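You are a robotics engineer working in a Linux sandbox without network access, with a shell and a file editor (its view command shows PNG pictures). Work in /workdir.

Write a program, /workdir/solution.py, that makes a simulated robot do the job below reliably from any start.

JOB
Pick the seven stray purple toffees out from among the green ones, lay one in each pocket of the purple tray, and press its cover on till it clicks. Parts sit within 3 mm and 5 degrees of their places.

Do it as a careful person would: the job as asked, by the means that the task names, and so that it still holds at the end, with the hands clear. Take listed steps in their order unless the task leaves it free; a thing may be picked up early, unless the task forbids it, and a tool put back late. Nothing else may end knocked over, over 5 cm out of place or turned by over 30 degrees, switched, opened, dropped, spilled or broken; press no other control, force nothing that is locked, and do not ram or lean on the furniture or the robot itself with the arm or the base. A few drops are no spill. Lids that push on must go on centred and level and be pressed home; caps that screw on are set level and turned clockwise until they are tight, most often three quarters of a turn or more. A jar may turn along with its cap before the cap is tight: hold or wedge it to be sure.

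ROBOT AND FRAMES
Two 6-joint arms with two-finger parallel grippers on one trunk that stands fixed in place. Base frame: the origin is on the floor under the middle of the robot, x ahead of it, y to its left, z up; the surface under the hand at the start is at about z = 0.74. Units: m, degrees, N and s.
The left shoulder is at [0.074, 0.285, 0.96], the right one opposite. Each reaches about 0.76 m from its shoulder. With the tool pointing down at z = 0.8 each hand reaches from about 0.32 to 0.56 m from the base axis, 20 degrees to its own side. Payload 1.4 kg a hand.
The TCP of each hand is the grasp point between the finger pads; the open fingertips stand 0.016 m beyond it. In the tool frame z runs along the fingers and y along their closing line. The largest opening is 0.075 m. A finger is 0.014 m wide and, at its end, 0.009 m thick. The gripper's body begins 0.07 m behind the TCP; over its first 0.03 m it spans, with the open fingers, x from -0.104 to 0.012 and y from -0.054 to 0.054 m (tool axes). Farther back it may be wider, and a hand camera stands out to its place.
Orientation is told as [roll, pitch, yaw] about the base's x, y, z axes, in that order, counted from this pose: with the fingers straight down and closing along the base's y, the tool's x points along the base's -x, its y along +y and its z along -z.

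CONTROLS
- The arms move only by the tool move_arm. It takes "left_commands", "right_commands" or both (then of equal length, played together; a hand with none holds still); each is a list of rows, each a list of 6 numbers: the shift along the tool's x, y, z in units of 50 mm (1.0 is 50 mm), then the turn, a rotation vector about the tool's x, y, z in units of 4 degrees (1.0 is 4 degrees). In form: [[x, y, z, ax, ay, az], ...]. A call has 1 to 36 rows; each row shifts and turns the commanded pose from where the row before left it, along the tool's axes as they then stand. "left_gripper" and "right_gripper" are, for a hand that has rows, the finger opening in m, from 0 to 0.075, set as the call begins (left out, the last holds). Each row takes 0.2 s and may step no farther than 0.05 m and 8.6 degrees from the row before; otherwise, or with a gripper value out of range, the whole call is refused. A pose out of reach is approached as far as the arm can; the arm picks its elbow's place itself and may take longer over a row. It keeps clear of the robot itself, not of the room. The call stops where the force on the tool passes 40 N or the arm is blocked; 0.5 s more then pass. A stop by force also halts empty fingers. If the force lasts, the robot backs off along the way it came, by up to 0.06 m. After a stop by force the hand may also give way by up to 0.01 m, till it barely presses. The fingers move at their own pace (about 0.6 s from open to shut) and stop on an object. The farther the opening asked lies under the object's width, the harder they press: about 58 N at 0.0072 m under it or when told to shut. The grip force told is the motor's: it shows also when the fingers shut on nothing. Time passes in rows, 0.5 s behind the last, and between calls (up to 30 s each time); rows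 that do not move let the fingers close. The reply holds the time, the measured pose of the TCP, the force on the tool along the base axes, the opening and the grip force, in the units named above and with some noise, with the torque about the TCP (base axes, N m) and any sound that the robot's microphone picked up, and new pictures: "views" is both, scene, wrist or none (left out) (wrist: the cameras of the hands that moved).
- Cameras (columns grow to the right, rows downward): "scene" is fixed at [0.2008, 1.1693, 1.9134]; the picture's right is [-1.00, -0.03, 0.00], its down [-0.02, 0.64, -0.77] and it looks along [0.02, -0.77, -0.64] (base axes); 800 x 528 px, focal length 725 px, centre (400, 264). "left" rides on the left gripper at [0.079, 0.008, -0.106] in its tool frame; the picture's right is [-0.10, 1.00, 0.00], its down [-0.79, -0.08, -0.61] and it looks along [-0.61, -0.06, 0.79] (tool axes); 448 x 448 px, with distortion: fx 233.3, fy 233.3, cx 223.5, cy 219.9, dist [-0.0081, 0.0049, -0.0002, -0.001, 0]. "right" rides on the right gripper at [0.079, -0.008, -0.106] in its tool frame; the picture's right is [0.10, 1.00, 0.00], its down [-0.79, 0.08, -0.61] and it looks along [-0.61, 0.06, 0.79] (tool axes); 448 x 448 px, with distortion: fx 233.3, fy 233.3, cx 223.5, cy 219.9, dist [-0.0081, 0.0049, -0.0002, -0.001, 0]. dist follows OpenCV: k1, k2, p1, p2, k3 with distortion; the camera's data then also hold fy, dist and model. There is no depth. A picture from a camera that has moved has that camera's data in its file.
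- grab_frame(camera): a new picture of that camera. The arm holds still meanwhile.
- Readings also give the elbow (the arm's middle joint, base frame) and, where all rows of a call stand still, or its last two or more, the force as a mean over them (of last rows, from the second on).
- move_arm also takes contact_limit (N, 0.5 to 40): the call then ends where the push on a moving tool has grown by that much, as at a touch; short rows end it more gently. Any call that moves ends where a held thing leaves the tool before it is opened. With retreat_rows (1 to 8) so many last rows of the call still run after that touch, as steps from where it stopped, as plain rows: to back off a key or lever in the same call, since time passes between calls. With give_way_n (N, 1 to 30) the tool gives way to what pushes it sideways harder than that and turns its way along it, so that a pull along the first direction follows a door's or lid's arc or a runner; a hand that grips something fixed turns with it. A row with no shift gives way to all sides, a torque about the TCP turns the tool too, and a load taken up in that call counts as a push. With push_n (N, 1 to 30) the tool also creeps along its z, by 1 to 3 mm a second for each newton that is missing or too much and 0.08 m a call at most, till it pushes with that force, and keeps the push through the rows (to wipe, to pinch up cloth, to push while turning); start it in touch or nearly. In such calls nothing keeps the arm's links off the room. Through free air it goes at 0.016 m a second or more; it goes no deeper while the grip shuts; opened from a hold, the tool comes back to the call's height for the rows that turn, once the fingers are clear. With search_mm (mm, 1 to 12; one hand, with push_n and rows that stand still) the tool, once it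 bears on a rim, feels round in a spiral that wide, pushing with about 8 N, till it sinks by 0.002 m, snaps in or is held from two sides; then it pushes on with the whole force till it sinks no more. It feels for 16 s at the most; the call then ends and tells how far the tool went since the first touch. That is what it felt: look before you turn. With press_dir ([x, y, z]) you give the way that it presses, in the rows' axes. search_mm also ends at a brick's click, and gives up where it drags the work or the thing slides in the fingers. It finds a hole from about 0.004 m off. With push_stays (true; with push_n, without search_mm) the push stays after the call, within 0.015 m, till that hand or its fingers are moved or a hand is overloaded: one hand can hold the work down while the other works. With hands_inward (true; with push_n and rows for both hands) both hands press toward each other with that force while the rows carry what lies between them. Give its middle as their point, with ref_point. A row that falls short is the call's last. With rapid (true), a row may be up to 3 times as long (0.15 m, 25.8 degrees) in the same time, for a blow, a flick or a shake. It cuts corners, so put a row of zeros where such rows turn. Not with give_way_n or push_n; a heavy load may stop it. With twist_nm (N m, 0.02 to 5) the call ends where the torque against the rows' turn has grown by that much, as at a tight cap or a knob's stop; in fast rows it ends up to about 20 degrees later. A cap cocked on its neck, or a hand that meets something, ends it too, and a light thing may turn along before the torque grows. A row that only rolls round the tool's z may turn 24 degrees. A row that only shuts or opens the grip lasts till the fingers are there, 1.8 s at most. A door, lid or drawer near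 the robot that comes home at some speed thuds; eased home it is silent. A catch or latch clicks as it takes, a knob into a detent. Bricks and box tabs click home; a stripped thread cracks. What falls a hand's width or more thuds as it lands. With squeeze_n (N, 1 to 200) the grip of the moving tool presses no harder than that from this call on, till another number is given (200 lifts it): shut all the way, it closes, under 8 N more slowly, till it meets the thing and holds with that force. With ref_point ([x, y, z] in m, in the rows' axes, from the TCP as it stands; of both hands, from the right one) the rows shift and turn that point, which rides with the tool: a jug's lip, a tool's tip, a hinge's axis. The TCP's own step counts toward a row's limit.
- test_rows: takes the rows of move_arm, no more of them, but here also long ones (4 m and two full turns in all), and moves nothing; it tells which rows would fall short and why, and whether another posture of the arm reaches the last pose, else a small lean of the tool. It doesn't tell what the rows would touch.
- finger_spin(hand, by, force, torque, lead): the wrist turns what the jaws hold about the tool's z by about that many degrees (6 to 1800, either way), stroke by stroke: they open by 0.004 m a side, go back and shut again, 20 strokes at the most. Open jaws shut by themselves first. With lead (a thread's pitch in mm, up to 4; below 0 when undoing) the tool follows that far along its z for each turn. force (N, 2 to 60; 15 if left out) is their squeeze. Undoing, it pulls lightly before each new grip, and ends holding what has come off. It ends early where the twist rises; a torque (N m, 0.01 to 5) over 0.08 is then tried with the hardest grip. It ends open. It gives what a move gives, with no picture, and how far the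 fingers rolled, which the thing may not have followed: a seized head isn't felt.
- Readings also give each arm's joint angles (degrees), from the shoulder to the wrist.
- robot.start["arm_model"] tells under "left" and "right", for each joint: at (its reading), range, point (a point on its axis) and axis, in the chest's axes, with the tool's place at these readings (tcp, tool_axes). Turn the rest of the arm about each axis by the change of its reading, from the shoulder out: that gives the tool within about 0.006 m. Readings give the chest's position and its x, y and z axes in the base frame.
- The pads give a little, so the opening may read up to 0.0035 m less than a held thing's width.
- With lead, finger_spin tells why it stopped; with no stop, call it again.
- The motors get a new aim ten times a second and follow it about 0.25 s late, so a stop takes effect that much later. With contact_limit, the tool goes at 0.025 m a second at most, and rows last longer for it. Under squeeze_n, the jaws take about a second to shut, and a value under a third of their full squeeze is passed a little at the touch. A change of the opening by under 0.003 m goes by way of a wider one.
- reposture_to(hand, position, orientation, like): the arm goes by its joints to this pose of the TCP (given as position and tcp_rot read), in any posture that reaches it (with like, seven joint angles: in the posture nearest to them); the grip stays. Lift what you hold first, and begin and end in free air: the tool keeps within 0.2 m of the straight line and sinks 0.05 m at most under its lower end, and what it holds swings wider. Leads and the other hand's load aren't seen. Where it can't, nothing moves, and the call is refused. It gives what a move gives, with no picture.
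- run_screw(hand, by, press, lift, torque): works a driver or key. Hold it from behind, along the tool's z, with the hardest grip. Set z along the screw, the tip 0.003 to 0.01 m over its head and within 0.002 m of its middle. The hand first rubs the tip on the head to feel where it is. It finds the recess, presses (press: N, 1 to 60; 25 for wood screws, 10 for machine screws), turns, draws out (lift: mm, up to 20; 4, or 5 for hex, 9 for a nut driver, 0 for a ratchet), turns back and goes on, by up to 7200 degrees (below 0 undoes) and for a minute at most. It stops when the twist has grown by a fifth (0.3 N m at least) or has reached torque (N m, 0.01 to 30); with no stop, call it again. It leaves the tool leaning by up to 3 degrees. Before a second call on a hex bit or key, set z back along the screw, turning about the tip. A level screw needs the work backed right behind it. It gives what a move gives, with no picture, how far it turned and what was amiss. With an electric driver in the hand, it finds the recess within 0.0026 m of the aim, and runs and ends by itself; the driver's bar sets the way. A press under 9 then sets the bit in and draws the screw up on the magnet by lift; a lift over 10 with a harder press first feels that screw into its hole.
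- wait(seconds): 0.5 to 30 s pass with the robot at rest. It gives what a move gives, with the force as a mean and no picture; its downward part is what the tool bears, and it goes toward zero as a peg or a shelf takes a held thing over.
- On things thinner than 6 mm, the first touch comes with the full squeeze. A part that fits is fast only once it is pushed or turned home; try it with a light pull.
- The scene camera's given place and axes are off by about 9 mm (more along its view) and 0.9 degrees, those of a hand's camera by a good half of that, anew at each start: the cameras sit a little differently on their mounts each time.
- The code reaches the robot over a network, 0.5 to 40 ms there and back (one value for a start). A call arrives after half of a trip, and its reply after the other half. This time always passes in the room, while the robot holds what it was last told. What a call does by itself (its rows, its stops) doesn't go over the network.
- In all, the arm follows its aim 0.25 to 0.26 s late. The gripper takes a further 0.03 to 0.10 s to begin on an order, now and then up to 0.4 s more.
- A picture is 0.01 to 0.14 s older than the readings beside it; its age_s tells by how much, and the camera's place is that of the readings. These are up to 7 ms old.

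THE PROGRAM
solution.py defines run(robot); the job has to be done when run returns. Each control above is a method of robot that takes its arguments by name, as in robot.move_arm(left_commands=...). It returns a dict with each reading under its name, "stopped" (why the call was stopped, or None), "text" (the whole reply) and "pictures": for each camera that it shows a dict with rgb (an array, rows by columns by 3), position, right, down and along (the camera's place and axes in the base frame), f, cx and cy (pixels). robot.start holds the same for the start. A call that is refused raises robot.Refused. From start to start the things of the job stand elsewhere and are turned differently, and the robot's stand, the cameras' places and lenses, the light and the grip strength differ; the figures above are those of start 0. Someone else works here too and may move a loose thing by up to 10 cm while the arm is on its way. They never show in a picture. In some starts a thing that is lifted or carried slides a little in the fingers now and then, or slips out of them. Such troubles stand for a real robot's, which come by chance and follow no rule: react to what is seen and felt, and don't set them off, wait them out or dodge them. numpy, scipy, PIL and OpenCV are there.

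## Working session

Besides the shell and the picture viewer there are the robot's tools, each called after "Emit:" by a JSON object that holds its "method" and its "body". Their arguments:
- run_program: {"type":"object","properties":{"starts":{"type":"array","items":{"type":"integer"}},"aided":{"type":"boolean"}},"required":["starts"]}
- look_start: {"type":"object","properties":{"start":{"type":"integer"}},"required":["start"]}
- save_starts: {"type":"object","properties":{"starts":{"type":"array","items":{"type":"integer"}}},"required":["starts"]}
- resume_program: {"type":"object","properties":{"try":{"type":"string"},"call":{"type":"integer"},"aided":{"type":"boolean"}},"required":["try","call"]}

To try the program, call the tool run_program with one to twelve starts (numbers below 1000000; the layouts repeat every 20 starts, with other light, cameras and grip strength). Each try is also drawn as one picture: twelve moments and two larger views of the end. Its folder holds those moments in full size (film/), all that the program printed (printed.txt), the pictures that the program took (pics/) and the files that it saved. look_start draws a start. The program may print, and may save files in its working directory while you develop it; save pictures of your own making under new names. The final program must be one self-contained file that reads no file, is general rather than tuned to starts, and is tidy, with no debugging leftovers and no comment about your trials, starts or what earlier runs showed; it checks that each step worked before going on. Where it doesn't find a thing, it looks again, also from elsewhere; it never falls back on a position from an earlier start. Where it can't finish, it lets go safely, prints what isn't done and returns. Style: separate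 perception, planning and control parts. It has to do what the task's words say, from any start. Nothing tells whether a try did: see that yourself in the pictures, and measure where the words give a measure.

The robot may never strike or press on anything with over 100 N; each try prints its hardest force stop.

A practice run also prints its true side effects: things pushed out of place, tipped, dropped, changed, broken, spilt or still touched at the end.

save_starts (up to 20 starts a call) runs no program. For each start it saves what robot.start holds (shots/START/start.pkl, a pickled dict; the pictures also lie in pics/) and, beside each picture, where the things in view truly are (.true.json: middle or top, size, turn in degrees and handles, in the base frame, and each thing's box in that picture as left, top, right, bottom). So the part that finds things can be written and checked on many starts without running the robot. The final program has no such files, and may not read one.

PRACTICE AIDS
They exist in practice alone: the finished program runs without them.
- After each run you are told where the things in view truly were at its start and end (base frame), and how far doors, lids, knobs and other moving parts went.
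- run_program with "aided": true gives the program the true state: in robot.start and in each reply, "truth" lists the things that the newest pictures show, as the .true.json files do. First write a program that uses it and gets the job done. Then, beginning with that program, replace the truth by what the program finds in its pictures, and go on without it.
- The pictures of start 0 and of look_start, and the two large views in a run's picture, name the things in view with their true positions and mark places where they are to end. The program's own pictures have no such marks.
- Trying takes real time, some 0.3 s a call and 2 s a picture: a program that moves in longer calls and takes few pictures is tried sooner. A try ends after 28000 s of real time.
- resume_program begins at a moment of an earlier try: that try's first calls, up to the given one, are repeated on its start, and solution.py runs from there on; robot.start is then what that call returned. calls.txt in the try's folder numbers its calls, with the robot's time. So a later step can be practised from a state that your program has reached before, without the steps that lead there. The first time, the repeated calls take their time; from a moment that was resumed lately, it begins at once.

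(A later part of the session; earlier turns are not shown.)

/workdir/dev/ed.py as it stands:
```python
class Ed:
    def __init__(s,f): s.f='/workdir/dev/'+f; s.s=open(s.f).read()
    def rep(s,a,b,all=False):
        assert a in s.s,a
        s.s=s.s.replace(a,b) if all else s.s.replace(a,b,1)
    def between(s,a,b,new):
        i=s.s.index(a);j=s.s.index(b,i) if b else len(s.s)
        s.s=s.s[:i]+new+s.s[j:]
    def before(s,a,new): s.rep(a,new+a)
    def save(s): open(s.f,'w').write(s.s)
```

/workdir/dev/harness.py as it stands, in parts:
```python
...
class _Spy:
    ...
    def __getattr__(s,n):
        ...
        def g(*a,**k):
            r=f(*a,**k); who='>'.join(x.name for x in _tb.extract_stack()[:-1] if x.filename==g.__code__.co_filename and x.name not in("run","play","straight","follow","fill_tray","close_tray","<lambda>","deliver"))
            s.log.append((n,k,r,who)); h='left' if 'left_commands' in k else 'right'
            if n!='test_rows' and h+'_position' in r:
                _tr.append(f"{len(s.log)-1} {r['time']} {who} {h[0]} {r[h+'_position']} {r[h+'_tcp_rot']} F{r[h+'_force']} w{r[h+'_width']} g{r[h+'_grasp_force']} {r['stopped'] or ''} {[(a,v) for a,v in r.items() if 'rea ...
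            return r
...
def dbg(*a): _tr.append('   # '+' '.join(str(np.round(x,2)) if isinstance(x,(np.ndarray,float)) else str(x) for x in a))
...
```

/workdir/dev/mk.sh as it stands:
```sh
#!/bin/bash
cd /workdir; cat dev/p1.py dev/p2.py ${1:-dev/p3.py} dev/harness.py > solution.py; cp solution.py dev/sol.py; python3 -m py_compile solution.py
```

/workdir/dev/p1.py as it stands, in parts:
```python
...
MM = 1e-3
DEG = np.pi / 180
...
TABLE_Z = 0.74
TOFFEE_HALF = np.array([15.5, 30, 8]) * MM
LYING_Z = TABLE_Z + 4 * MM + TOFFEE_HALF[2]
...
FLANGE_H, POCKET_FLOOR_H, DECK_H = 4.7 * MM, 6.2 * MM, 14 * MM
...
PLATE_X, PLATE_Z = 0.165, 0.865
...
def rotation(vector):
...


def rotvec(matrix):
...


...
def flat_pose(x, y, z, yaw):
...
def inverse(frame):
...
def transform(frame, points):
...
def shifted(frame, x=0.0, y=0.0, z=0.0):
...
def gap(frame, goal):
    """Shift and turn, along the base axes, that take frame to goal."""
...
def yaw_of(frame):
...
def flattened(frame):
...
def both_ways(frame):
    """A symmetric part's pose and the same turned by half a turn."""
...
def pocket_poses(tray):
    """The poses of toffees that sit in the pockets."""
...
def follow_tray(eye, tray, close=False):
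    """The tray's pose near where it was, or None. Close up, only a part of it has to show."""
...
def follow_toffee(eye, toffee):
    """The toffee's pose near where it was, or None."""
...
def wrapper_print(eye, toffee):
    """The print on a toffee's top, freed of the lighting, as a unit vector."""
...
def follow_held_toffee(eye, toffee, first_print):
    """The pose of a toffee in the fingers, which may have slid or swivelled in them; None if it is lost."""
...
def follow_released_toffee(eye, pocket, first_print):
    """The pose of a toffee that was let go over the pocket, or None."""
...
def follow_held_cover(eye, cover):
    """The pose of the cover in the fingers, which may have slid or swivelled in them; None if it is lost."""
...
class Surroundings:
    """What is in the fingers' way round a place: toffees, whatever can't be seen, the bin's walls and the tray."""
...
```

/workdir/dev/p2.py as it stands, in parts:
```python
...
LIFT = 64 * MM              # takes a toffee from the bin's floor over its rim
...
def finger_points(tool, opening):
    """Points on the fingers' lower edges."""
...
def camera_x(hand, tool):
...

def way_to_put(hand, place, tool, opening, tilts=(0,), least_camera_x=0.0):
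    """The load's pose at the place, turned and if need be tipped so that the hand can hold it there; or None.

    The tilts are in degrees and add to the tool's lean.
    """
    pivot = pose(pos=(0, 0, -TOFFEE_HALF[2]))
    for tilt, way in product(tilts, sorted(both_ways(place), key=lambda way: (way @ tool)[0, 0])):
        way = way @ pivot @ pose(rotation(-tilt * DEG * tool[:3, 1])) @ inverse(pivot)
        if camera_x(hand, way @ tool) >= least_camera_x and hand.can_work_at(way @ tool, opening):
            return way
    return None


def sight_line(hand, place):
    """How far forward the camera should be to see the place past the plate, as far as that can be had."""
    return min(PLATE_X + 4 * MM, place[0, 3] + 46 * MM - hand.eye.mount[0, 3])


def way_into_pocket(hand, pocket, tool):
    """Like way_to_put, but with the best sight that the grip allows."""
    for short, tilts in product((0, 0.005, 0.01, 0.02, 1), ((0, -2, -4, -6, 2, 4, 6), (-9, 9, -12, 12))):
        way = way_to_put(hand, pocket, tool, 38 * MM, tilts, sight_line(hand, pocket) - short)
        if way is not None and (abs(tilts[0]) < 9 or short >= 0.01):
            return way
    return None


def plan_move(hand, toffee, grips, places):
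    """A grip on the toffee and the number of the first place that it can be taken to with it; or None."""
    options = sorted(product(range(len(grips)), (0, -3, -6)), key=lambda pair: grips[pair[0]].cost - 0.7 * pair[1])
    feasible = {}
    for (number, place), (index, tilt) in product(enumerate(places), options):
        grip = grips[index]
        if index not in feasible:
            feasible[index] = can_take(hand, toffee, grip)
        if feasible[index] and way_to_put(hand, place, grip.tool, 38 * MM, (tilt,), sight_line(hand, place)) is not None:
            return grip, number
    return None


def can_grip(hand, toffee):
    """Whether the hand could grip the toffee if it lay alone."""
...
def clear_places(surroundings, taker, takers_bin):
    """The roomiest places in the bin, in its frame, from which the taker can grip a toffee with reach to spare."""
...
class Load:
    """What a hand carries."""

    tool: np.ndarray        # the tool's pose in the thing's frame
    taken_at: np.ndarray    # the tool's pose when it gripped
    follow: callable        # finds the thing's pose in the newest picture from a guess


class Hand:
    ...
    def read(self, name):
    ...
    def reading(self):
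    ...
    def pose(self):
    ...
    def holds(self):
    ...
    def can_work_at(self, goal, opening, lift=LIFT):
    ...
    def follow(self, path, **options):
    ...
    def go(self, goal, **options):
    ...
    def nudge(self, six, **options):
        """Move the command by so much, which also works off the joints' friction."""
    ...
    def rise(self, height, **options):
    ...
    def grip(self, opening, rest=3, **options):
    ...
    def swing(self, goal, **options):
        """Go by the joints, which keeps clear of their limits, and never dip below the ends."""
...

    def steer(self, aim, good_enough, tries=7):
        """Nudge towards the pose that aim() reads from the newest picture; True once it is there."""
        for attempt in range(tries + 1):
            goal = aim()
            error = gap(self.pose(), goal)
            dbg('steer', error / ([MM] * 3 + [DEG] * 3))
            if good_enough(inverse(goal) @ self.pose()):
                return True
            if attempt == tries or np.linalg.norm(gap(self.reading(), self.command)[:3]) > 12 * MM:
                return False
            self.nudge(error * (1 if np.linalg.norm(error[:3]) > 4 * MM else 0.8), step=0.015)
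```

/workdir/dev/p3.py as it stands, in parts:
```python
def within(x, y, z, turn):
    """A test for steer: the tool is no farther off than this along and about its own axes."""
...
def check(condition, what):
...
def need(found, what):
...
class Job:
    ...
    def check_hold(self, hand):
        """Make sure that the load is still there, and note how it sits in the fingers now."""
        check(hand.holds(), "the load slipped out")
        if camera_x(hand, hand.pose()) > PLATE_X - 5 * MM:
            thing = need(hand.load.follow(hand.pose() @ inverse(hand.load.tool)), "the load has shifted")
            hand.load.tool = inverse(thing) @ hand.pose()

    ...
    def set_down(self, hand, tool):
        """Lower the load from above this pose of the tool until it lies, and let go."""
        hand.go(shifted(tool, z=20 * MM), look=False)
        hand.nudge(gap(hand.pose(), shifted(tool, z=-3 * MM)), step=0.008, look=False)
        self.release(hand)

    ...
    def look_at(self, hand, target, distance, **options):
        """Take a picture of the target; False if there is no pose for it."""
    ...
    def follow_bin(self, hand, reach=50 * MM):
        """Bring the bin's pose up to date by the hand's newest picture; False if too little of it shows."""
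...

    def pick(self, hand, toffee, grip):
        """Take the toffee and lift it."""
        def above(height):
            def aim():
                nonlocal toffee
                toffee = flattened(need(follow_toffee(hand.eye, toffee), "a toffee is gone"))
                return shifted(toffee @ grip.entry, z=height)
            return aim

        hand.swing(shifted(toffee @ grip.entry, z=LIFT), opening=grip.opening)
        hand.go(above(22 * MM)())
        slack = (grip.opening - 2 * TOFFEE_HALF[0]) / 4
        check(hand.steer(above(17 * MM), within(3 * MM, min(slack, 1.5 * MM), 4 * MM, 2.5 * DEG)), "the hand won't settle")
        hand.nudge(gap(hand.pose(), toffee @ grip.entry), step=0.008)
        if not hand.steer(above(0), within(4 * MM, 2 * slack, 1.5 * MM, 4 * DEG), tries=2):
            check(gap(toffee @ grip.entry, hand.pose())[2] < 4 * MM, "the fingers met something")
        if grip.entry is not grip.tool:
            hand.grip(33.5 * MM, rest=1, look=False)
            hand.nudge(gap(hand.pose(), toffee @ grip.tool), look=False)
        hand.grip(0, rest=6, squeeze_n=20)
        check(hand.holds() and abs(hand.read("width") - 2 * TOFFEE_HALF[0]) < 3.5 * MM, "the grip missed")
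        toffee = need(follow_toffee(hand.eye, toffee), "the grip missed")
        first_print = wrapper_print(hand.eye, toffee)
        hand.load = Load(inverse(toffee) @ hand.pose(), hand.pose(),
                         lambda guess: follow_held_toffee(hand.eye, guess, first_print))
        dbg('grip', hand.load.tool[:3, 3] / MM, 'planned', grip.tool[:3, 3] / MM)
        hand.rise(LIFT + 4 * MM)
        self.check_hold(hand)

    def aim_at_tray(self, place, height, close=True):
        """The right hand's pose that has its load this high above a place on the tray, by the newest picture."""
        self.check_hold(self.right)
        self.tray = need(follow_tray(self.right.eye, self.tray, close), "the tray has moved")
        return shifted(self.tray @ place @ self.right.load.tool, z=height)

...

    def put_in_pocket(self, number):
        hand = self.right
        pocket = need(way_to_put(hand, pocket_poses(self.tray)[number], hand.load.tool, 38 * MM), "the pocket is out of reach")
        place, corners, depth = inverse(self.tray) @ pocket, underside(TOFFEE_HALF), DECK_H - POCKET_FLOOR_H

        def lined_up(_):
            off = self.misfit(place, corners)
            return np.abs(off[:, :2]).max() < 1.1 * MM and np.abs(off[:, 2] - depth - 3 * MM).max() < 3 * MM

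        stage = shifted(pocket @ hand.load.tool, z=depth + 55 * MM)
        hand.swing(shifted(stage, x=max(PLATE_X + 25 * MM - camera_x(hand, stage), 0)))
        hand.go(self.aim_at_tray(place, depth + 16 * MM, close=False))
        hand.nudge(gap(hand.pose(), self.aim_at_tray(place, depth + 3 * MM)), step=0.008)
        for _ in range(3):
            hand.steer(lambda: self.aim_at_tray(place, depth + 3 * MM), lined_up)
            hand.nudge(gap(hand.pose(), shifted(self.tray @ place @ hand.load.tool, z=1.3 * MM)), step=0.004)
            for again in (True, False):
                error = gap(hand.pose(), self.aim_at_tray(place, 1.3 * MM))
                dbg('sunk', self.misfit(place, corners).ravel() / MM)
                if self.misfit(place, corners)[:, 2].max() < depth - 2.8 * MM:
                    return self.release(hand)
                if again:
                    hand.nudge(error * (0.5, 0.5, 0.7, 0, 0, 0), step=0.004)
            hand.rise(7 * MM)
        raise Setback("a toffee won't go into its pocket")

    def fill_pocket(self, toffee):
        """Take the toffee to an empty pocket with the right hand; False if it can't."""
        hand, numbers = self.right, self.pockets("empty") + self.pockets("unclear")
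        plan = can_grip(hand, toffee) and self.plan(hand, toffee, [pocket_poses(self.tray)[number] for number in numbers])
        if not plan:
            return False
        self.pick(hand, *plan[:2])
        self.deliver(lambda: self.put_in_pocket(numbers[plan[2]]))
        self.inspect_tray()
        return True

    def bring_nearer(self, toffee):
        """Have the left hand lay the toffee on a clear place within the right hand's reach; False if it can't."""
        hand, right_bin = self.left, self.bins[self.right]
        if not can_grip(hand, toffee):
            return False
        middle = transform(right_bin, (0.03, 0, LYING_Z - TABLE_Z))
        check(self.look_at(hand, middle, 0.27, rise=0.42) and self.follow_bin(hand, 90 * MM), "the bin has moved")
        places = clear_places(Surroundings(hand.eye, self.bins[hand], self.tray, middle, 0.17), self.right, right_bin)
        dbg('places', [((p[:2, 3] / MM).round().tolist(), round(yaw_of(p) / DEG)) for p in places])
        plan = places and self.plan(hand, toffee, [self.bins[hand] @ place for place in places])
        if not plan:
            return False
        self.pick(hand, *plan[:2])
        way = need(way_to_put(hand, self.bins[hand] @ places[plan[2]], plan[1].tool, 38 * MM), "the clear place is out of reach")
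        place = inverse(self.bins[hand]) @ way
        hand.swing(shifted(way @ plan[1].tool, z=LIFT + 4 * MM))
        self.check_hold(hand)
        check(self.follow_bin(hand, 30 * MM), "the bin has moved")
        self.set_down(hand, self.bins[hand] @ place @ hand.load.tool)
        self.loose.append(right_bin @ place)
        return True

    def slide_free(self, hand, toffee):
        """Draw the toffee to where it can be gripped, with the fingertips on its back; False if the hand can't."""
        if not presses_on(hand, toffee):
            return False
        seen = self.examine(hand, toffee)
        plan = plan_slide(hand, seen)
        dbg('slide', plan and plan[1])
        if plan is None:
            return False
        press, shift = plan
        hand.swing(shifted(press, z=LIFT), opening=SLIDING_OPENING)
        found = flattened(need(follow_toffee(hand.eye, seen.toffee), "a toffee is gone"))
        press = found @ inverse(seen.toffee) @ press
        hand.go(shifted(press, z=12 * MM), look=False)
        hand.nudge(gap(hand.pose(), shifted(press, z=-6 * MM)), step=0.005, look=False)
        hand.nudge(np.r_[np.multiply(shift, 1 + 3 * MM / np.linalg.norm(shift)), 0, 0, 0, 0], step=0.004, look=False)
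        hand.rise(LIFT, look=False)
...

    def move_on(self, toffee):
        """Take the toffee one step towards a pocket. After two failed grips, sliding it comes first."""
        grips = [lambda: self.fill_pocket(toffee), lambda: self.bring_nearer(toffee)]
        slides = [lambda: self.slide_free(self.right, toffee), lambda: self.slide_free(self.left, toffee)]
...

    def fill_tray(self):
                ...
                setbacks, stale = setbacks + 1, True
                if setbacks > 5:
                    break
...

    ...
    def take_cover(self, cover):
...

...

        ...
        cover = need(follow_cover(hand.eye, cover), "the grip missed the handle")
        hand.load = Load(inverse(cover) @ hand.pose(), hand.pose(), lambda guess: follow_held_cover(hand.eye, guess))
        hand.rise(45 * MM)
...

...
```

```bash
cd /workdir/dev && python3 - <<'E'
from ed import Ed
e=Ed('p2.py')
e.between('def way_to_put(','def sight_line(','''def way_to_put(hand, place, tool, opening, tilt=0.0, least_camera_x=0.0):
    """The load's pose at the place, turned so that the hand can hold it there; or None.

    The tilt tips a toffee on its underside and adds to the tool's lean.
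    """
    pivot = pose(pos=(0, 0, -TOFFEE_HALF[2]))
    for way in sorted(both_ways(place), key=lambda way: (way @ tool)[0, 0]):
        way = way @ pivot @ pose(rotation(-tilt * tool[:3, 1])) @ inverse(pivot)
        if camera_x(hand, way @ tool) >= least_camera_x and hand.can_work_at(way @ tool, opening):
            return way
    return None


''')
e.between('def way_into_pocket(','def plan_move(','''def way_into_pocket(hand, pocket, tool):
    """The toffee's pose in the pocket, tipped no more than reach and sight call for; or None."""
    best, least = None, np.inf
    for tilt in range(-12, 13, 2):
        way = way_to_put(hand, pocket, tool, 38 * MM, tilt * DEG)
        if way is not None:
            cost = tilt ** 2 / 6 + max(sight_line(hand, pocket) - camera_x(hand, way @ tool), 0) / MM
            best, least = (way, cost) if cost < least else (best, least)
    return best


''')
e.rep("38 * MM, (tilt,), sight_line","38 * MM, tilt * DEG, sight_line")
e.between('    def steer(self',None,'''    def steer(self, aim, good_enough, tries=7):
        """Nudge towards the pose that aim() reads from the newest picture; True once it is there."""
        trailing = gap(self.reading(), self.command)[:3]
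        for attempt in range(tries + 1):
            goal = aim()
            error = gap(self.pose(), goal)
            dbg('steer', error / ([MM] * 3 + [DEG] * 3))
            if good_enough(inverse(goal) @ self.pose()):
                return True
            held_back = np.linalg.norm(gap(self.reading(), self.command)[:3] - trailing) > 12 * MM
            if attempt == tries or held_back:
                return False
            self.nudge(error * (1 if np.linalg.norm(error[:3]) > 4 * MM else 0.8), step=0.008)
''')
e.rep('''    follow: callable        # finds the thing's pose in the newest picture from a guess
''','''    first_print: np.ndarray = None      # a toffee's print as it looked then
''')
e.save()

e=Ed('p3.py')
e.rep('''            thing = need(hand.load.follow(hand.pose() @ inverse(hand.load.tool)), "the load has shifted")
            hand.load.tool = inverse(thing) @ hand.pose()''','''            load, guess = hand.load, hand.pose() @ inverse(hand.load.tool)
            thing = follow_held_cover(hand.eye, guess) if load.first_print is None else follow_held_toffee(hand.eye, guess, load.first_print)
            load.tool = inverse(need(thing, "the load has shifted")) @ hand.pose()''')
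e.rep("Load(inverse(cover) @ hand.pose(), hand.pose(), lambda guess: follow_held_cover(hand.eye, guess))","Load(inverse(cover) @ hand.pose(), hand.pose())")
e.between('    def pick(self','    def aim_at_tray(','''    def pick(self, hand, toffee, grip):
        """Take the toffee and lift it."""
        def aim(tool, height):
            nonlocal toffee
            toffee = flattened(need(follow_toffee(hand.eye, toffee), "a toffee is gone"))
            return shifted(toffee @ tool, z=height)

        def reach_down(tool):
            if not hand.steer(lambda: aim(tool, 0), within(4 * MM, 2 * slack, 2 * MM, 4 * DEG), tries=3):
                check(gap(toffee @ tool, hand.pose())[2] < 3.5 * MM, "the fingers met something")

        slack = (grip.opening - 2 * TOFFEE_HALF[0]) / 4
        lined_up = within(3 * MM, min(slack, 1.8 * MM), 3 * MM, 2.5 * DEG)
        hand.swing(shifted(toffee @ grip.entry, z=LIFT), opening=grip.opening)
        hand.go(aim(grip.entry, 25 * MM), step=0.015)
        check(hand.steer(lambda: aim(grip.entry, 19 * MM), lined_up), "the hand won't settle")
        hand.steer(lambda: aim(grip.entry, 9 * MM), lined_up, tries=3)
        reach_down(grip.entry)
        if grip.entry is not grip.tool:
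            hand.grip(34 * MM, rest=1, look=False)
            hand.nudge(gap(hand.pose(), toffee @ grip.tool), step=0.004)
            reach_down(grip.tool)
        hand.grip(0, rest=6, squeeze_n=20)
        check(hand.holds() and abs(hand.read("width") - 2 * TOFFEE_HALF[0]) < 3.5 * MM, "the grip missed")
        toffee = need(follow_toffee(hand.eye, toffee), "the grip missed")
        hand.load = Load(inverse(toffee) @ hand.pose(), hand.pose(), wrapper_print(hand.eye, toffee))
        dbg('grip', hand.load.tool[:3, 3] / MM, 'planned', grip.tool[:3, 3] / MM)
        hand.rise(LIFT + 4 * MM)
        self.check_hold(hand)

''')
e.between('    def put_in_pocket(self','    def fill_pocket(','''    def put_in_pocket(self, number):
        """Hold the toffee over the pocket with the fingertips just clear of the tray, and let go."""
        hand, load = self.right, self.right.load
        pocket = need(way_into_pocket(hand, pocket_poses(self.tray)[number], load.tool), "the pocket is out of reach")
        place = inverse(self.tray) @ pocket

        def aim(extra=0.0, close=True):
            tool = self.aim_at_tray(place, 0, close)
            lowest = finger_points(tool, 2 * TOFFEE_HALF[0])[:, 2].min()
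            return shifted(tool, z=max(TABLE_Z + DECK_H + 2 * MM - lowest, 2 * MM) + extra)

        def lined_up(tolerance):
            def test(off):
                misfit = self.misfit(place, np.array([(0, 0, 0), (0, TOFFEE_HALF[1], 0)]))
                turned = abs(misfit[1, 0] - misfit[0, 0]) / TOFFEE_HALF[1]
                return np.abs(misfit[0, :2]).max() < tolerance and turned < 1.5 * DEG and abs(off[2, 3]) < 2.5 * tolerance
            return test

        stage = shifted(pocket @ load.tool, z=60 * MM)
        hand.swing(shifted(stage, x=max(PLATE_X + 25 * MM - camera_x(hand, stage), 0)))
        hand.go(aim(18 * MM, close=False), step=0.015)
        hand.steer(lambda: aim(8 * MM), lined_up(1.6 * MM), tries=4)
        check(hand.steer(aim, lined_up(0.8 * MM), tries=6) or hand.steer(aim, lined_up(1.2 * MM), tries=5),
              "the hand won't settle over the pocket")
        dbg('misfit', self.misfit(place, np.zeros(3)) / MM, rotvec(place[:3, :3]) / DEG)
        hand.grip(hand.read("width") + 6 * MM)
        hand.load = None
        self.tray = need(follow_tray(hand.eye, self.tray, close=True), "the tray has moved")
        follow_released_toffee(hand.eye, self.tray @ flat_pose(*place[:2, 3], POCKET_FLOOR_H + TOFFEE_HALF[2], yaw_of(flattened(place))), load.first_print)
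        dbg('POCKET', number)
        hand.rise(LIFT, look=False)

''')
e.between('    def bring_nearer(self','    def slide_free(','''    def bring_nearer(self, hand, toffee):
        """Lay the toffee on a clear place where the right hand can grip it well; False if the hand can't."""
        if not can_grip(hand, toffee):
            return False
        middle = transform(self.bins[self.right], (0.03, 0, LYING_Z - TABLE_Z))
        toffee = inverse(self.bins[self.right]) @ toffee
        check(self.look_at(hand, middle, 0.27, rise=0.42) and self.follow_bin(hand, 90 * MM), "the bin has moved")
        right_bin = self.bins[self.right]
        places = clear_places(Surroundings(hand.eye, self.bins[hand], self.tray, middle, 0.17), self.right, right_bin)
        dbg('places', [((p[:2, 3] / MM).round().tolist(), round(yaw_of(p) / DEG)) for p in places])
        plan = places and self.plan(hand, right_bin @ toffee, [self.bins[hand] @ place for place in places])
        if not plan:
            return False
        self.pick(hand, *plan[:2])
        way = need(way_into_pocket(hand, self.bins[hand] @ places[plan[2]], plan[1].tool), "the clear place is out of reach")
        place = inverse(self.bins[hand]) @ way
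        hand.swing(shifted(way @ plan[1].tool, z=LIFT + 4 * MM))
        self.check_hold(hand)
        check(self.follow_bin(hand, 30 * MM), "the bin has moved")
        self.set_down(hand, self.bins[hand] @ place @ hand.load.tool)
        self.loose.append(flattened(self.bins[self.right] @ place))
        return True

''')
e.rep("grips = [lambda: self.fill_pocket(toffee), lambda: self.bring_nearer(toffee)]","""grips = [lambda: self.fill_pocket(toffee), lambda: self.bring_nearer(self.left, toffee),
                 lambda: self.bring_nearer(self.right, toffee)]""")
e.rep("hand.nudge(gap(hand.pose(), shifted(tool, z=-3 * MM)), step=0.008, look=False)","hand.nudge(gap(hand.pose(), shifted(tool, z=-1 * MM)), step=0.008, look=False)")
e.rep("if setbacks > 5:","if setbacks > 7:")
e.save()
e=Ed('harness.py')
e.rep('''            if n!='test_rows' and h+'_position' in r:''','''            if n!='test_rows' and h+'_position' in r and (k.get('views')!='none' or r['stopped'] or r.get('heard')) and (k.get('views')=='wrist' or 'nudge' in who or 'look_at' not in who or r['stopped'] or any('reach' in a for a in r)) and ('views' in k or r['stopped'] or r.get('heard') or any('reach' in a for a in r) or not _looks()):''')
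e.rep('"play","straight"','"play","send","straight"')
e.before('_tr=[]','''def _looks():
    import sys
    f=sys._getframe()
    while f is not None:
        if f.f_code.co_name=='play': return f.f_locals['look']
        f=f.f_back
''')
e.save()
E
sed -i 's/way_into_pocket/tipped_to_put/g; s/def tipped_to_put(hand, pocket, tool)/def tipped_to_put(hand, place, tool)/' p2.py p3.py && python3 - <<'E'
from ed import Ed
e=Ed('p2.py')
e.rep('''    """The toffee's pose in the pocket, tipped''','''    """The toffee's pose at the place, tipped''')
e.rep("way_to_put(hand, pocket, tool, 38 * MM, tilt * DEG)","way_to_put(hand, place, tool, 38 * MM, tilt * DEG)")
e.rep("max(sight_line(hand, pocket)","max(sight_line(hand, place)")
e.save()
E
grep -n "BODY_END" p*.py | grep -v _v; ./mk.sh && echo ok
```

```text
ok
```

```bash
cd /workdir/dev && python3 - <<'E'
from ed import Ed
e=Ed('harness.py')
i=e.s.index("            if n!='test_rows'"); j=e.s.index("\n",i)
e.s=e.s[:i]+"            if n!='test_rows' and h+'_position' in r and (k.get('views')=='wrist' or r['stopped'] or r.get('heard') or ('views' not in k and (not _looks() or any('reach' in a for a in r)))):"+e.s[j:]
e.save()
E
./mk.sh
```

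```text
(no output)
```

Emit:
{"method": "run_program", "body": {"starts": [3,6,0,7]}}

```text
start 3: the program ran to its end; ended at 1938 s after 1389 calls; force stops 0; side effects: none; picture: runs/018_start3/film.png
truly, at the start (base frame, m): tasting tray middle [0.241, -0.348, 0.747], turned -88.0 degrees; purple toffee middle [0.252, 0.051, 0.752], turned 175.0 degrees; purple toffee middle [0.255, -0.096, 0.752], turned 171.0 degrees; purple toffee middle [0.344, 0.096, 0.752], turned -8.0 degrees; purple toffee middle [0.334, -0.004, 0.752], turned 137.0 degrees; purple toffee middle [0.346, -0.141, 0.752], turned -80.0 degrees; purple toffee middle [0.413, 0.055, 0.752], turned 12.0 degrees; purple toffee middle [0.435, -0.057, 0.752], turned -174.0 degrees; tray cover middle [0.511, -0.36, 0.765], turned 128.0 degrees; green toffee middle [0.273, -0.049, 0.752], turned -103.0 degrees; green toffee middle [0.256, 0.0, 0.752], turned 80.0 degrees; green toffee middle [0.346, -0.088, 0.752], turned -84.0 degrees; green toffee middle [0.356, -0.052, 0.752], turned 96.0 degrees; low sweet bin middle [0.344, -0.024, 0.765], turned -87.0 degrees; green toffee middle [0.267, -0.159, 0.752], turned 102.0 degrees; green toffee middle [0.327, 0.048, 0.752], turned -93.0 degrees
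truly, at the end (base frame, m): tasting tray middle [0.241, -0.348, 0.747], turned -88.0 degrees; purple toffee middle [0.278, -0.391, 0.754], turned 91.0 degrees; purple toffee middle [0.201, -0.285, 0.754], turned 91.0 degrees; purple toffee middle [0.276, -0.302, 0.754], turned 93.0 degrees; purple toffee middle [0.278, -0.347, 0.754], turned 90.0 degrees; purple toffee middle [0.202, -0.326, 0.754], turned -86.0 degrees; purple toffee middle [0.205, -0.372, 0.754], turned 92.0 degrees; purple toffee middle [0.205, -0.416, 0.754], turned -88.0 degrees; tray cover middle [0.241, -0.348, 0.771], turned 92.0 degrees; green toffee middle [0.275, -0.161, 0.752], turned 103.0 degrees; lollipop sign middle [0.385, 0.24, 0.807], turned -90.0 degrees; stand post middle [0.293, 0.205, 0.795], turned -90.0 degrees; parts holder middle [0.338, 0.24, 0.75], turned -90.0 degrees; green toffee middle [0.441, -0.153, 0.752], turned -90.0 degrees; green toffee middle [0.354, -0.089, 0.752], turned -80.0 degrees; green toffee middle [0.443, -0.113, 0.752], turned 102.0 degrees
Trying again: a toffee is gone
Trying again: a toffee is gone
Trying again: a toffee is gone
Done.

start 6: the program ran to its end; ended at 1915 s after 1448 calls; force stops 0; side effects: none; picture: runs/018_start6/film.png
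truly, at the start (base frame, m): tasting tray middle [0.239, -0.283, 0.747], turned -95.0 degrees; purple toffee middle [0.318, 0.151, 0.752], turned 163.0 degrees; purple toffee middle [0.289, 0.007, 0.752], turned 159.0 degrees; purple toffee middle [0.417, 0.176, 0.752], turned -20.0 degrees; purple toffee middle [0.386, 0.08, 0.752], turned 125.0 degrees; purple toffee middle [0.368, -0.057, 0.752], turned -92.0 degrees; purple toffee middle [0.476, 0.12, 0.752], turned 0.0 degrees; purple toffee middle [0.473, 0.006, 0.752], turned 174.0 degrees; tray cover middle [0.464, -0.334, 0.765], turned 172.0 degrees; stand post middle [0.293, 0.375, 0.795], turned -90.0 degrees; lollipop sign middle [0.385, 0.34, 0.807], turned -90.0 degrees; stand post middle [0.293, 0.305, 0.795], turned -90.0 degrees; parts holder middle [0.338, 0.34, 0.75], turned -90.0 degrees; stand base middle [0.318, 0.565, 0.753], turned -90.0 degrees; green toffee middle [0.342, 0.203, 0.752], turned -98.0 degrees; stand shelf middle [0.193, 0.565, 0.749], turned -90.0 degrees
truly, at the end (base frame, m): tasting tray middle [0.239, -0.283, 0.747], turned -95.0 degrees; purple toffee middle [0.196, -0.346, 0.754], turned -97.0 degrees; purple toffee middle [0.281, -0.332, 0.754], turned 85.0 degrees; purple toffee middle [0.201, -0.303, 0.754], turned -95.0 degrees; purple toffee middle [0.273, -0.288, 0.754], turned 85.0 degrees; purple toffee middle [0.297, 0.049, 0.752], turned -111.0 degrees; purple toffee middle [0.204, -0.258, 0.754], turned -94.0 degrees; purple toffee middle [0.276, -0.24, 0.754], turned 85.0 degrees; tray cover middle [0.464, -0.334, 0.765], turned 172.0 degrees; green toffee middle [0.294, -0.053, 0.752], turned 90.0 degrees; green toffee middle [0.386, 0.0, 0.752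], turned -96.0 degrees; green toffee middle [0.327, 0.071, 0.752], turned -111.0 degrees; green toffee middle [0.398, 0.036, 0.752], turned 77.0 degrees; green toffee middle [0.318, 0.107, 0.752], turned 69.0 degrees; low sweet bin middle [0.398, 0.064, 0.765], turned -99.0 degrees; green toffee middle [0.469, -0.044, 0.752], turned 89.0 degrees
Trying again: the hand won't settle
Trying again: a toffee is gone
Trying again: the hand won't settle over the pocket
Trying again: the hand won't settle over the pocket
Trying again: the grip missed
Trying again: the grip missed
Trying again: the grip missed
Trying again: the grip missed
Trying again: there is no way to grip a toffee
Trying again: the grip missed
Not done: 2 pockets lack a toffee, and the cover is off.

start 0: the program ran to its end; ended at 786 s after 615 calls; force stops 0; side effects: none; picture: runs/018_start0/film.png
truly, at the start (base frame, m): tasting tray middle [0.266, -0.291, 0.747], turned -78.0 degrees; purple toffee middle [0.201, 0.111, 0.752], turned -176.0 degrees; purple toffee middle [0.226, -0.034, 0.752], turned 180.0 degrees; purple toffee middle [0.285, 0.169, 0.752], turned 1.0 degrees; purple toffee middle [0.29, 0.069, 0.752], turned 146.0 degrees; purple toffee middle [0.323, -0.065, 0.752], turned -71.0 degrees; purple toffee middle [0.36, 0.139, 0.752], turned 21.0 degrees; purple toffee middle [0.398, 0.032, 0.752], turned -165.0 degrees; tray cover middle [0.484, -0.272, 0.765], turned -82.0 degrees; green toffee middle [0.236, 0.015, 0.752], turned -94.0 degrees; green toffee middle [0.319, 0.025, 0.752], turned 105.0 degrees; green toffee middle [0.315, -0.012, 0.752], turned -75.0 degrees; low sweet bin middle [0.303, 0.051, 0.765], turned -78.0 degrees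; green toffee middle [0.212, 0.061, 0.752], turned 89.0 degrees; green toffee middle [0.276, 0.119, 0.752], turned -84.0 degrees; green toffee middle [0.367, 0.086, 0.752], turned -65.0 degrees
truly, at the end (base frame, m): tasting tray middle [0.266, -0.291, 0.747], turned -78.0 degrees; purple toffee middle [0.293, -0.238, 0.754], turned 102.0 degrees; purple toffee middle [0.217, -0.234, 0.754], turned 101.0 degrees; purple toffee middle [0.311, -0.325, 0.754], turned -79.0 degrees; purple toffee middle [0.235, -0.32, 0.754], turned 102.0 degrees; purple toffee middle [0.226, -0.276, 0.754], turned -78.0 degrees; purple toffee middle [0.301, -0.284, 0.754], turned 102.0 degrees; purple toffee middle [0.245, -0.362, 0.754], turned 102.0 degrees; tray cover middle [0.266, -0.291, 0.771], turned -78.0 degrees; stand post middle [0.293, 0.375, 0.795], turned -90.0 degrees; lollipop sign middle [0.385, 0.34, 0.807], turned -90.0 degrees; stand post middle [0.293, 0.305, 0.795], turned -90.0 degrees; green toffee middle [0.247, -0.094, 0.752], turned 111.0 degrees; parts holder middle [0.338, 0.34, 0.75], turned -90.0 degrees; stand base middle [0.318, 0.565, 0.753], turned -90.0 degrees; green toffee middle [0.41, -0.065, 0.752], turned -82.0 degrees
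Trying again: a toffee is gone
Trying again: a toffee is gone
Trying again: a toffee is gone
Trying again: a toffee is gone
Done.

start 7: the program ran to its end; ended at 849 s after 589 calls; force stops 0; side effects: none; picture: runs/018_start7/film.png
truly, at the start (base frame, m): tasting tray middle [0.335, -0.53, 0.747], turned -64.0 degrees; purple toffee middle [0.24, -0.134, 0.752], turned 172.0 degrees; purple toffee middle [0.235, -0.281, 0.752], turned 168.0 degrees; purple toffee middle [0.334, -0.094, 0.752], turned -11.0 degrees; purple toffee middle [0.319, -0.193, 0.752], turned 134.0 degrees; purple toffee middle [0.322, -0.331, 0.752], turned -83.0 degrees; purple toffee middle [0.401, -0.139, 0.752], turned 9.0 degrees; purple toffee middle [0.417, -0.252, 0.752], turned -177.0 degrees; tray cover middle [0.602, -0.401, 0.765], turned -100.0 degrees; stand post middle [0.343, 0.055, 0.795], turned -90.0 degrees; green toffee middle [0.255, -0.079, 0.752], turned -89.0 degrees; green toffee middle [0.315, -0.141, 0.752], turned -96.0 degrees; green toffee middle [0.242, -0.344, 0.752], turned 99.0 degrees; stand post middle [0.343, 0.125, 0.795], turned -90.0 degrees; green toffee middle [0.408, -0.349, 0.752], turned -94.0 degrees; green toffee middle [0.241, -0.185, 0.752], turned 77.0 degrees
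truly, at the end (base frame, m): tasting tray middle [0.335, -0.53, 0.747], turned -64.0 degrees; purple toffee middle [0.314, -0.563, 0.754], turned 116.0 degrees; purple toffee middle [0.294, -0.524, 0.754], turned 116.0 degrees; purple toffee middle [0.334, -0.094, 0.752], turned -11.0 degrees; purple toffee middle [0.347, -0.472, 0.754], turned 116.0 degrees; purple toffee middle [0.334, -0.606, 0.754], turned -65.0 degrees; purple toffee middle [0.388, -0.552, 0.754], turned 115.0 degrees; purple toffee middle [0.367, -0.511, 0.754], turned 116.0 degrees; tray cover middle [0.602, -0.401, 0.765], turned -100.0 degrees; green toffee middle [0.315, -0.141, 0.752], turned -96.0 degrees; green toffee middle [0.411, -0.086, 0.752], turned 91.0 degrees; green toffee middle [0.255, -0.079, 0.752], turned -89.0 degrees; green toffee middle [0.397, -0.192, 0.752], turned -77.0 degrees; low sweet bin middle [0.328, -0.214, 0.765], turned -90.0 degrees; green toffee middle [0.241, -0.185, 0.752], turned 77.0 degrees; green toffee middle [0.338, -0.242, 0.752], turned 93.0 degrees
Trying again: there is no way to grip a toffee
Trying again: there is no way to grip a toffee
Trying again: there is no way to grip a toffee
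Trying again: there is no way to grip a toffee
Trying again: there is no way to grip a toffee
Trying again: the hand won't settle
Trying again: there is no way to grip a toffee
Trying again: there is no way to grip a toffee
Not done: 1 pockets lack a toffee, and the cover is off.
```

```bash
cd /workdir; ls runs/018_start3 | grep -v map; ls runs/018_start3/pics | tail -5; ls runs/018_start3/film; for s in 3 6 0 7; do echo "== $s"; grep -E "NEXT|# plan|slide |POCKET|released|misfit|recover>rise|# places" runs/018_start$s/trace.txt | cut -c1-110 | sed -E 's/ +/ /g' > tmp/s$s.txt; wc -l tmp/s$s.txt; done; cat tmp/s0.txt
```

```text
calls.txt
film
film.png
log.pkl
pics
printed.txt
solution.py
trace.txt
994_right.png
996_right.json
996_right.png
999_right.json
999_right.png
00_0s.png
01_48s.png
02_107s.png
03_173s.png
04_269s.png
05_421s.png
06_653s.png
07_804s.png
08_997s.png
09_1227s.png
10_1590s.png
11_1938s.png
== 3
189 tmp/s3.txt
== 6
151 tmp/s6.txt
== 0
77 tmp/s0.txt
== 7
89 tmp/s7.txt
 # NEXT [227.92 -43.44 750.38] 2.28
 # plan 105 (0, np.float64(12.9), 0.042, array([-15., -0., 0.]), np.float64(0.004))
 # misfit [0.05 0.7 6.65] [-4. -0.04 -0.02]
 # released [-0.25 -0.5 0. ] 0.9
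 # POCKET 0
 # NEXT [326.18 -69.4 748.4 ] 111.17
 # plan 27 (0, np.float64(26.8), 0.037, array([15., 0., 0.]), np.float64(0.0007))
 # misfit [-0.01 -0.35 7.93] [ 0.02 -9.42 -179.74]
 # released [0.5 0.5 0.75] 0.91
 # POCKET 1
 # NEXT [196.59 100.13 751.98] 6.52
 # slide (np.float64(0.015), np.float64(-0.005))
 # NEXT [211.59 95.13 751.98] 6.52
 # slide (np.float64(0.015), np.float64(-0.005))
 # NEXT [226.59 90.13 751.98] 6.52
 # plan 4 (2, np.float64(21.4), 0.042, array([0., 0., 0.]), np.float64(0.0))
 # misfit [-0.27 0.5 7.76] [-2. 0. 0.02]
 # released [-1.75 2. 0. ] 0.95
 # POCKET 4
 # NEXT [287.66 62.87 751.55] 148.37
 # plan 108 (0, 0.6, 0.042, array([0., 0., 0.]), np.float64(0.0111))
 # misfit [0.1 0.09 5.63] [ 0. 0. 180.]
 # released [ 0.5 -0.25 0.75] 0.84
 # POCKET 2
 # NEXT [398.51 30.68 750.29] 17.31
 # plan 134 (0, np.float64(8.9), 0.042, array([15., -0., -0.]), np.float64(0.0035))
 # misfit [0.24 0.58 6.44] [0. 0. 0.]
 # released [-1.25 1.5 -0.75] 0.92
 # POCKET 3
 # NEXT [278.29 165.97 748.77] 3.21
 # plan 12 None
 # places [([70.0, -80.0], 165), ([70.0, -80.0], 75), ([70.0, -80.0], 120), ([70.0, -80.0], 30), ([-20.0, -1
 # plan 4 (0, np.float64(14.4), 0.042, array([0., 0., 0.]), np.float64(0.0011))
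 # NEXT [255.72 -43.49 752. ] 90.3
 # plan 1 None
 # places [([-20.0, -10.0], 135), ([35.0, 80.0], 90), ([40.0, 80.0], 135)]
 # plan 70 None
 # places [([45.0, 80.0], 120), ([-20.0, -20.0], 165), ([-75.0, -80.0], 135)]
 # plan 6 None
 # slide (np.float64(-0.01), np.float64(-0.005))
 # NEXT [245.72 -48.49 752. ] 90.3
 # plan 4 None
 # places [([-20.0, -15.0], 135), ([45.0, 80.0], 90), ([30.0, 80.0], 135)]
 # plan 61 None
 # places [([45.0, 80.0], 120), ([-20.0, -20.0], 165)]
 # plan 8 None
 # slide (np.float64(-0.01), np.float64(0.0))
 # NEXT [235.72 -48.49 752. ] 90.3
 # plan 14 (0, np.float64(14.0), 0.037, array([0., 0., 0.]), np.float64(0.0027))
360 466.6 recover>rise r [0.2178, -0.0419, 0.8381] [-0.4, 3.6, 0.1] F[-0.2, 0.0, -0.2] w0.0373 g0.0 
 # NEXT [361.73 137.6 748.84] 23.65
 # plan 37 (0, 1.1, 0.042, array([0., 0., 0.]), np.float64(0.0047))
 # misfit [-0.18 -0.05 9.27] [ 0. 0. 180.]
 # released [-0.25 -0.25 -0.75] 0.87
 # POCKET 5
 # NEXT [232. -47.98 751.02] 89.97
 # plan 21 (0, np.float64(26.6), 0.037, array([0., 0., 0.]), np.float64(0.0034))
411 535.2 recover>rise r [0.2231, -0.0433, 0.8388] [-0.5, 3.7, 1.1] F[1.5, 0.8, -1.9] w0.037 g0.1 
 # NEXT [232.46 -47.48 750.26] 90.1
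 # slide (np.float64(0.01), np.float64(0.0))
 # NEXT [242.46 -47.48 750.26] 90.1
 # plan 23 (0, np.float64(62.6), 0.037, array([0., 0., 0.]), np.float64(0.0026))
442 573.2 recover>rise r [0.2176, -0.0447, 0.8381] [-0.2, 3.4, 0.1] F[0.1, -0.8, -0.6] w0.0366 g0.1 
 # NEXT [239.12 -49.42 751.67] 90.09
 # plan 13 (0, np.float64(83.6), 0.037, array([0., 0., 0.]), np.float64(0.0013))
459 595.9 recover>rise r [0.2194, -0.0461, 0.8373] [-0.3, 3.3, 0.0] F[2.1, 1.7, -2.9] w0.0366 g0.1 
 # NEXT [239.37 -48.96 750.92] 90.03
 # slide (np.float64(-0.01), np.float64(0.0))
 # NEXT [229.37 -48.96 750.92] 90.03
 # plan 2 None
 # places [([-20.0, -15.0], 135), ([35.0, 80.0], 90), ([30.0, 80.0], 135)]
 # plan 33 (0, np.float64(109.7), 0.042, array([15., -0., -0.]), np.float64(0.0026))
 # NEXT [281.59 61.24 752. ] 59.24
 # plan 32 (0, 3.2, 0.042, array([0., 0., 0.]), np.float64(0.0046))
 # misfit [-0.74 -0.75 12.19] [0. 0. 0.]
 # released [-0.75 1.75 1.5 ] 0.69
 # POCKET 6
```

View /workdir/runs/018_start3/film.png

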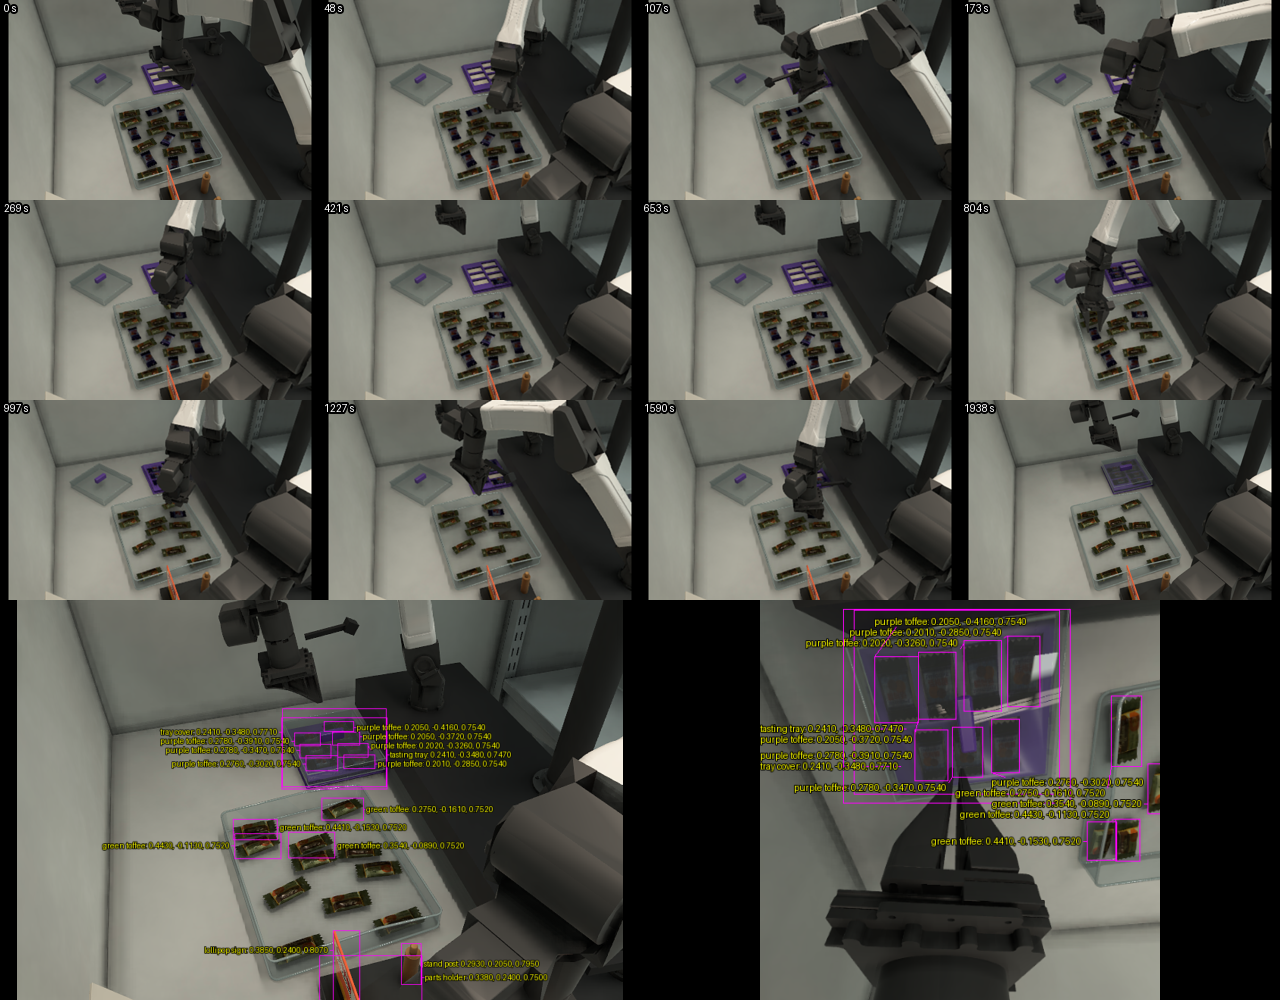

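```bash
cd /workdir; for s in 3; do sed -E 's/np.float64//g; s/array//g; s/# places.*/pl/' tmp/s$s.txt | grep -v -E "misfit|POCKET" | tr '\n' '|' | sed 's/| # NEXT/\nNEXT/g; s/ # //g' | cut -c1-230; done
```

```text
NEXT [ 253.67 -109.18 749.81] 168.03|plan 86 (3, (16.2), 0.042, ([-8., -0., 0.]), (0.0023))|released [-2. 2.5 0. ] 0.94
NEXT [ 342.96 -159.78 748.72] 97.04|plan 1 None| pl|plan 42 (0, (29.9), 0.037, ([-15., 0., -0.]), (0.0012))
NEXT [ 269.11 -102.23 752. ] -104.94|plan 1 None| pl| pl|slide ((-0.01), (-0.005))
NEXT [ 259.11 -107.23 752. ] -104.94|plan 1 None| pl| pl|slide ((-0.01), (-0.005))
NEXT [ 249.11 -112.23 752. ] -104.94|plan 1 None| pl| pl|slide ((-0.01), (-0.005))
NEXT [ 239.11 -117.23 752. ] -104.94|plan 0 None| pl| pl|slide ((-0.01), (-0.005))
NEXT [ 229.11 -122.23 752. ] -104.94|plan 0 None| pl| pl|slide None|slide ((0.01), (0.0))
NEXT [ 239.11 -122.23 752. ] -104.94|plan 0 None| pl| pl|slide ((-0.02), (-0.01))
NEXT [ 219.11 -132.23 752. ] -104.94|plan 2 None| pl| pl|slide None|slide ((0.0), (0.01))
NEXT [ 219.11 -122.23 752. ] -104.94|plan 0 None| pl| pl|slide None|slide ((-0.01), (0.005))
NEXT [ 209.11 -117.23 752. ] -104.94
NEXT [ 261.75 -105.38 748.91] 75.09|plan 1 None| pl| pl|slide ((-0.01), (-0.005))
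NEXT [ 251.75 -110.38 748.91] 75.09|plan 1 None| pl| pl|slide ((-0.01), (-0.005))
NEXT [252.87 40.83 749.36] 172.69|plan 41 (3, 6.4, 0.042, ([-8., 0., -0.]), (0.0041))|released [ 0.25 0.5 -0.75] 0.91
NEXT [332.97 -17.52 748.41] 134.62|plan 19 (3, 3.2, 0.042, ([0., 0., 0.]), (0.0064))|released [-0.5 -1.75 -2.25] 0.87
NEXT [432.87 -75.55 746.29] 3.12|plan 124 (0, (16.0), 0.037, ([-15., -0., 0.]), (0.0043))|released [1.75 3.5 2.25] 0.89
NEXT [347.96 83.69 746.35] 169.29|plan 12 None| pl|plan 9 (1, 1.9, 0.042, ([0., 0., 0.]), (0.0044))
NEXT [339.93 -19.86 752. ] -133.67|plan 4 (2, (13.3), 0.037, ([0., 0., 0.]), (0.0029))|released [ 1. -0.5 2.25] 0.8
NEXT [416.96 38.91 744.95] 9.2|plan 15 (0, (13.8), 0.042, ([0., 0., 0.]), (0.0009))|released [-0.75 0.25 -0.75] 0.9
NEXT [ 241.75 -115.38 748.91] 75.09|plan 0 None| pl|plan 28 None| pl|plan 1 None|slide ((0.02), (-0.01))
NEXT [ 261.75 -125.38 748.91] 75.09|plan 19 None| pl|plan 0 None| pl|plan 16 None|slide ((-0.02), (0.01))
NEXT [ 241.75 -115.38 748.91] 75.09|plan 20 None| pl|plan 6 None| pl|plan 23 None|slide ((-0.015), (0.005))
NEXT [ 226.75 -110.38 748.91] 75.09|plan 30 None| pl|plan 24 None| pl|plan 39 None|slide ((0.01), (0.0))
NEXT [ 236.75 -110.38 748.91] 75.09|plan 24 None| pl|plan 12 None| pl|plan 23 None|slide ((0.01), (0.005))
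NEXT [ 246.75 -105.38 748.91] 75.09|plan 18 None| pl|plan 0 None| pl|plan 18 None|slide ((-0.005), (0.01))
NEXT [241.75 -95.38 748.91] 75.09|plan 44 None| pl|plan 0 None| pl|plan 43 (0, (18.6), 0.037, ([0., 0., 0.]), (0.0016))
NEXT [433.23 -66.56 752. ] 30.53|plan 19 None| pl|plan 29 (0, (14.1), 0.042, ([-15., 0., 0.]), (0.003))
NEXT [ 273.15 -104.48 751.96] 77.09|plan 1 None| pl|plan 20 None| pl|plan 1 None|slide ((-0.01), (-0.005))
NEXT [ 263.15 -109.48 751.96] 77.09|plan 1 None| pl|plan 4 None| pl|plan 1 None|slide ((-0.01), (-0.005))
NEXT [ 253.15 -114.48 751.96] 77.09|plan 0 None| pl|plan 3 None| pl|plan 12 (0, (16.1), 0.037, ([0., 0., 0.]), (0.0022))
NEXT [436.29 -69.29 752. ] 30.01|plan 62 None| pl|plan 41 (1, 10.7, 0.042, ([-15., 0., 0.]), (0.0041))|1146 1646.9 recover>rise l [0.4236, -0.048, 0.8355] [-1.5, -7.6, -55.1] F[-5.2, 5.9, -0.5] w0.0342 g0.0 
NEXT [438.5 -78.41 748.51] 34.85|plan 68 None| pl|plan 65 (0, 8.9, 0.037, ([0., 0., 0.]), (0.0085))
NEXT [335.49 -17.23 752. ] -133.45|plan 15 None| pl|plan 0 None| pl|plan 15 (0, 4.0, 0.042, ([0., 0., 0.]), (0.0049))
NEXT [434.21 -87.13 752. ] 2.37|plan 117 (0, (27.1), 0.037, ([0., 0., 0.]), (0.0032))|1264 1801.5 recover>rise r [0.4344, -0.0737, 0.8326] [4.7, 14.5, 93.6] F[-0.4, -0.8, -1.0] w0.037 g0.1 
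NEXT [439.09 -91.04 745.36] 9.73|slide ((-0.005), (0.01))
NEXT [434.09 -81.04 745.36] 9.73|plan 222 (0, (57.4), 0.042, ([-15., -0., 0.]), (0.0037))|released [1.25 3. 1.5 ] 0.9|
```

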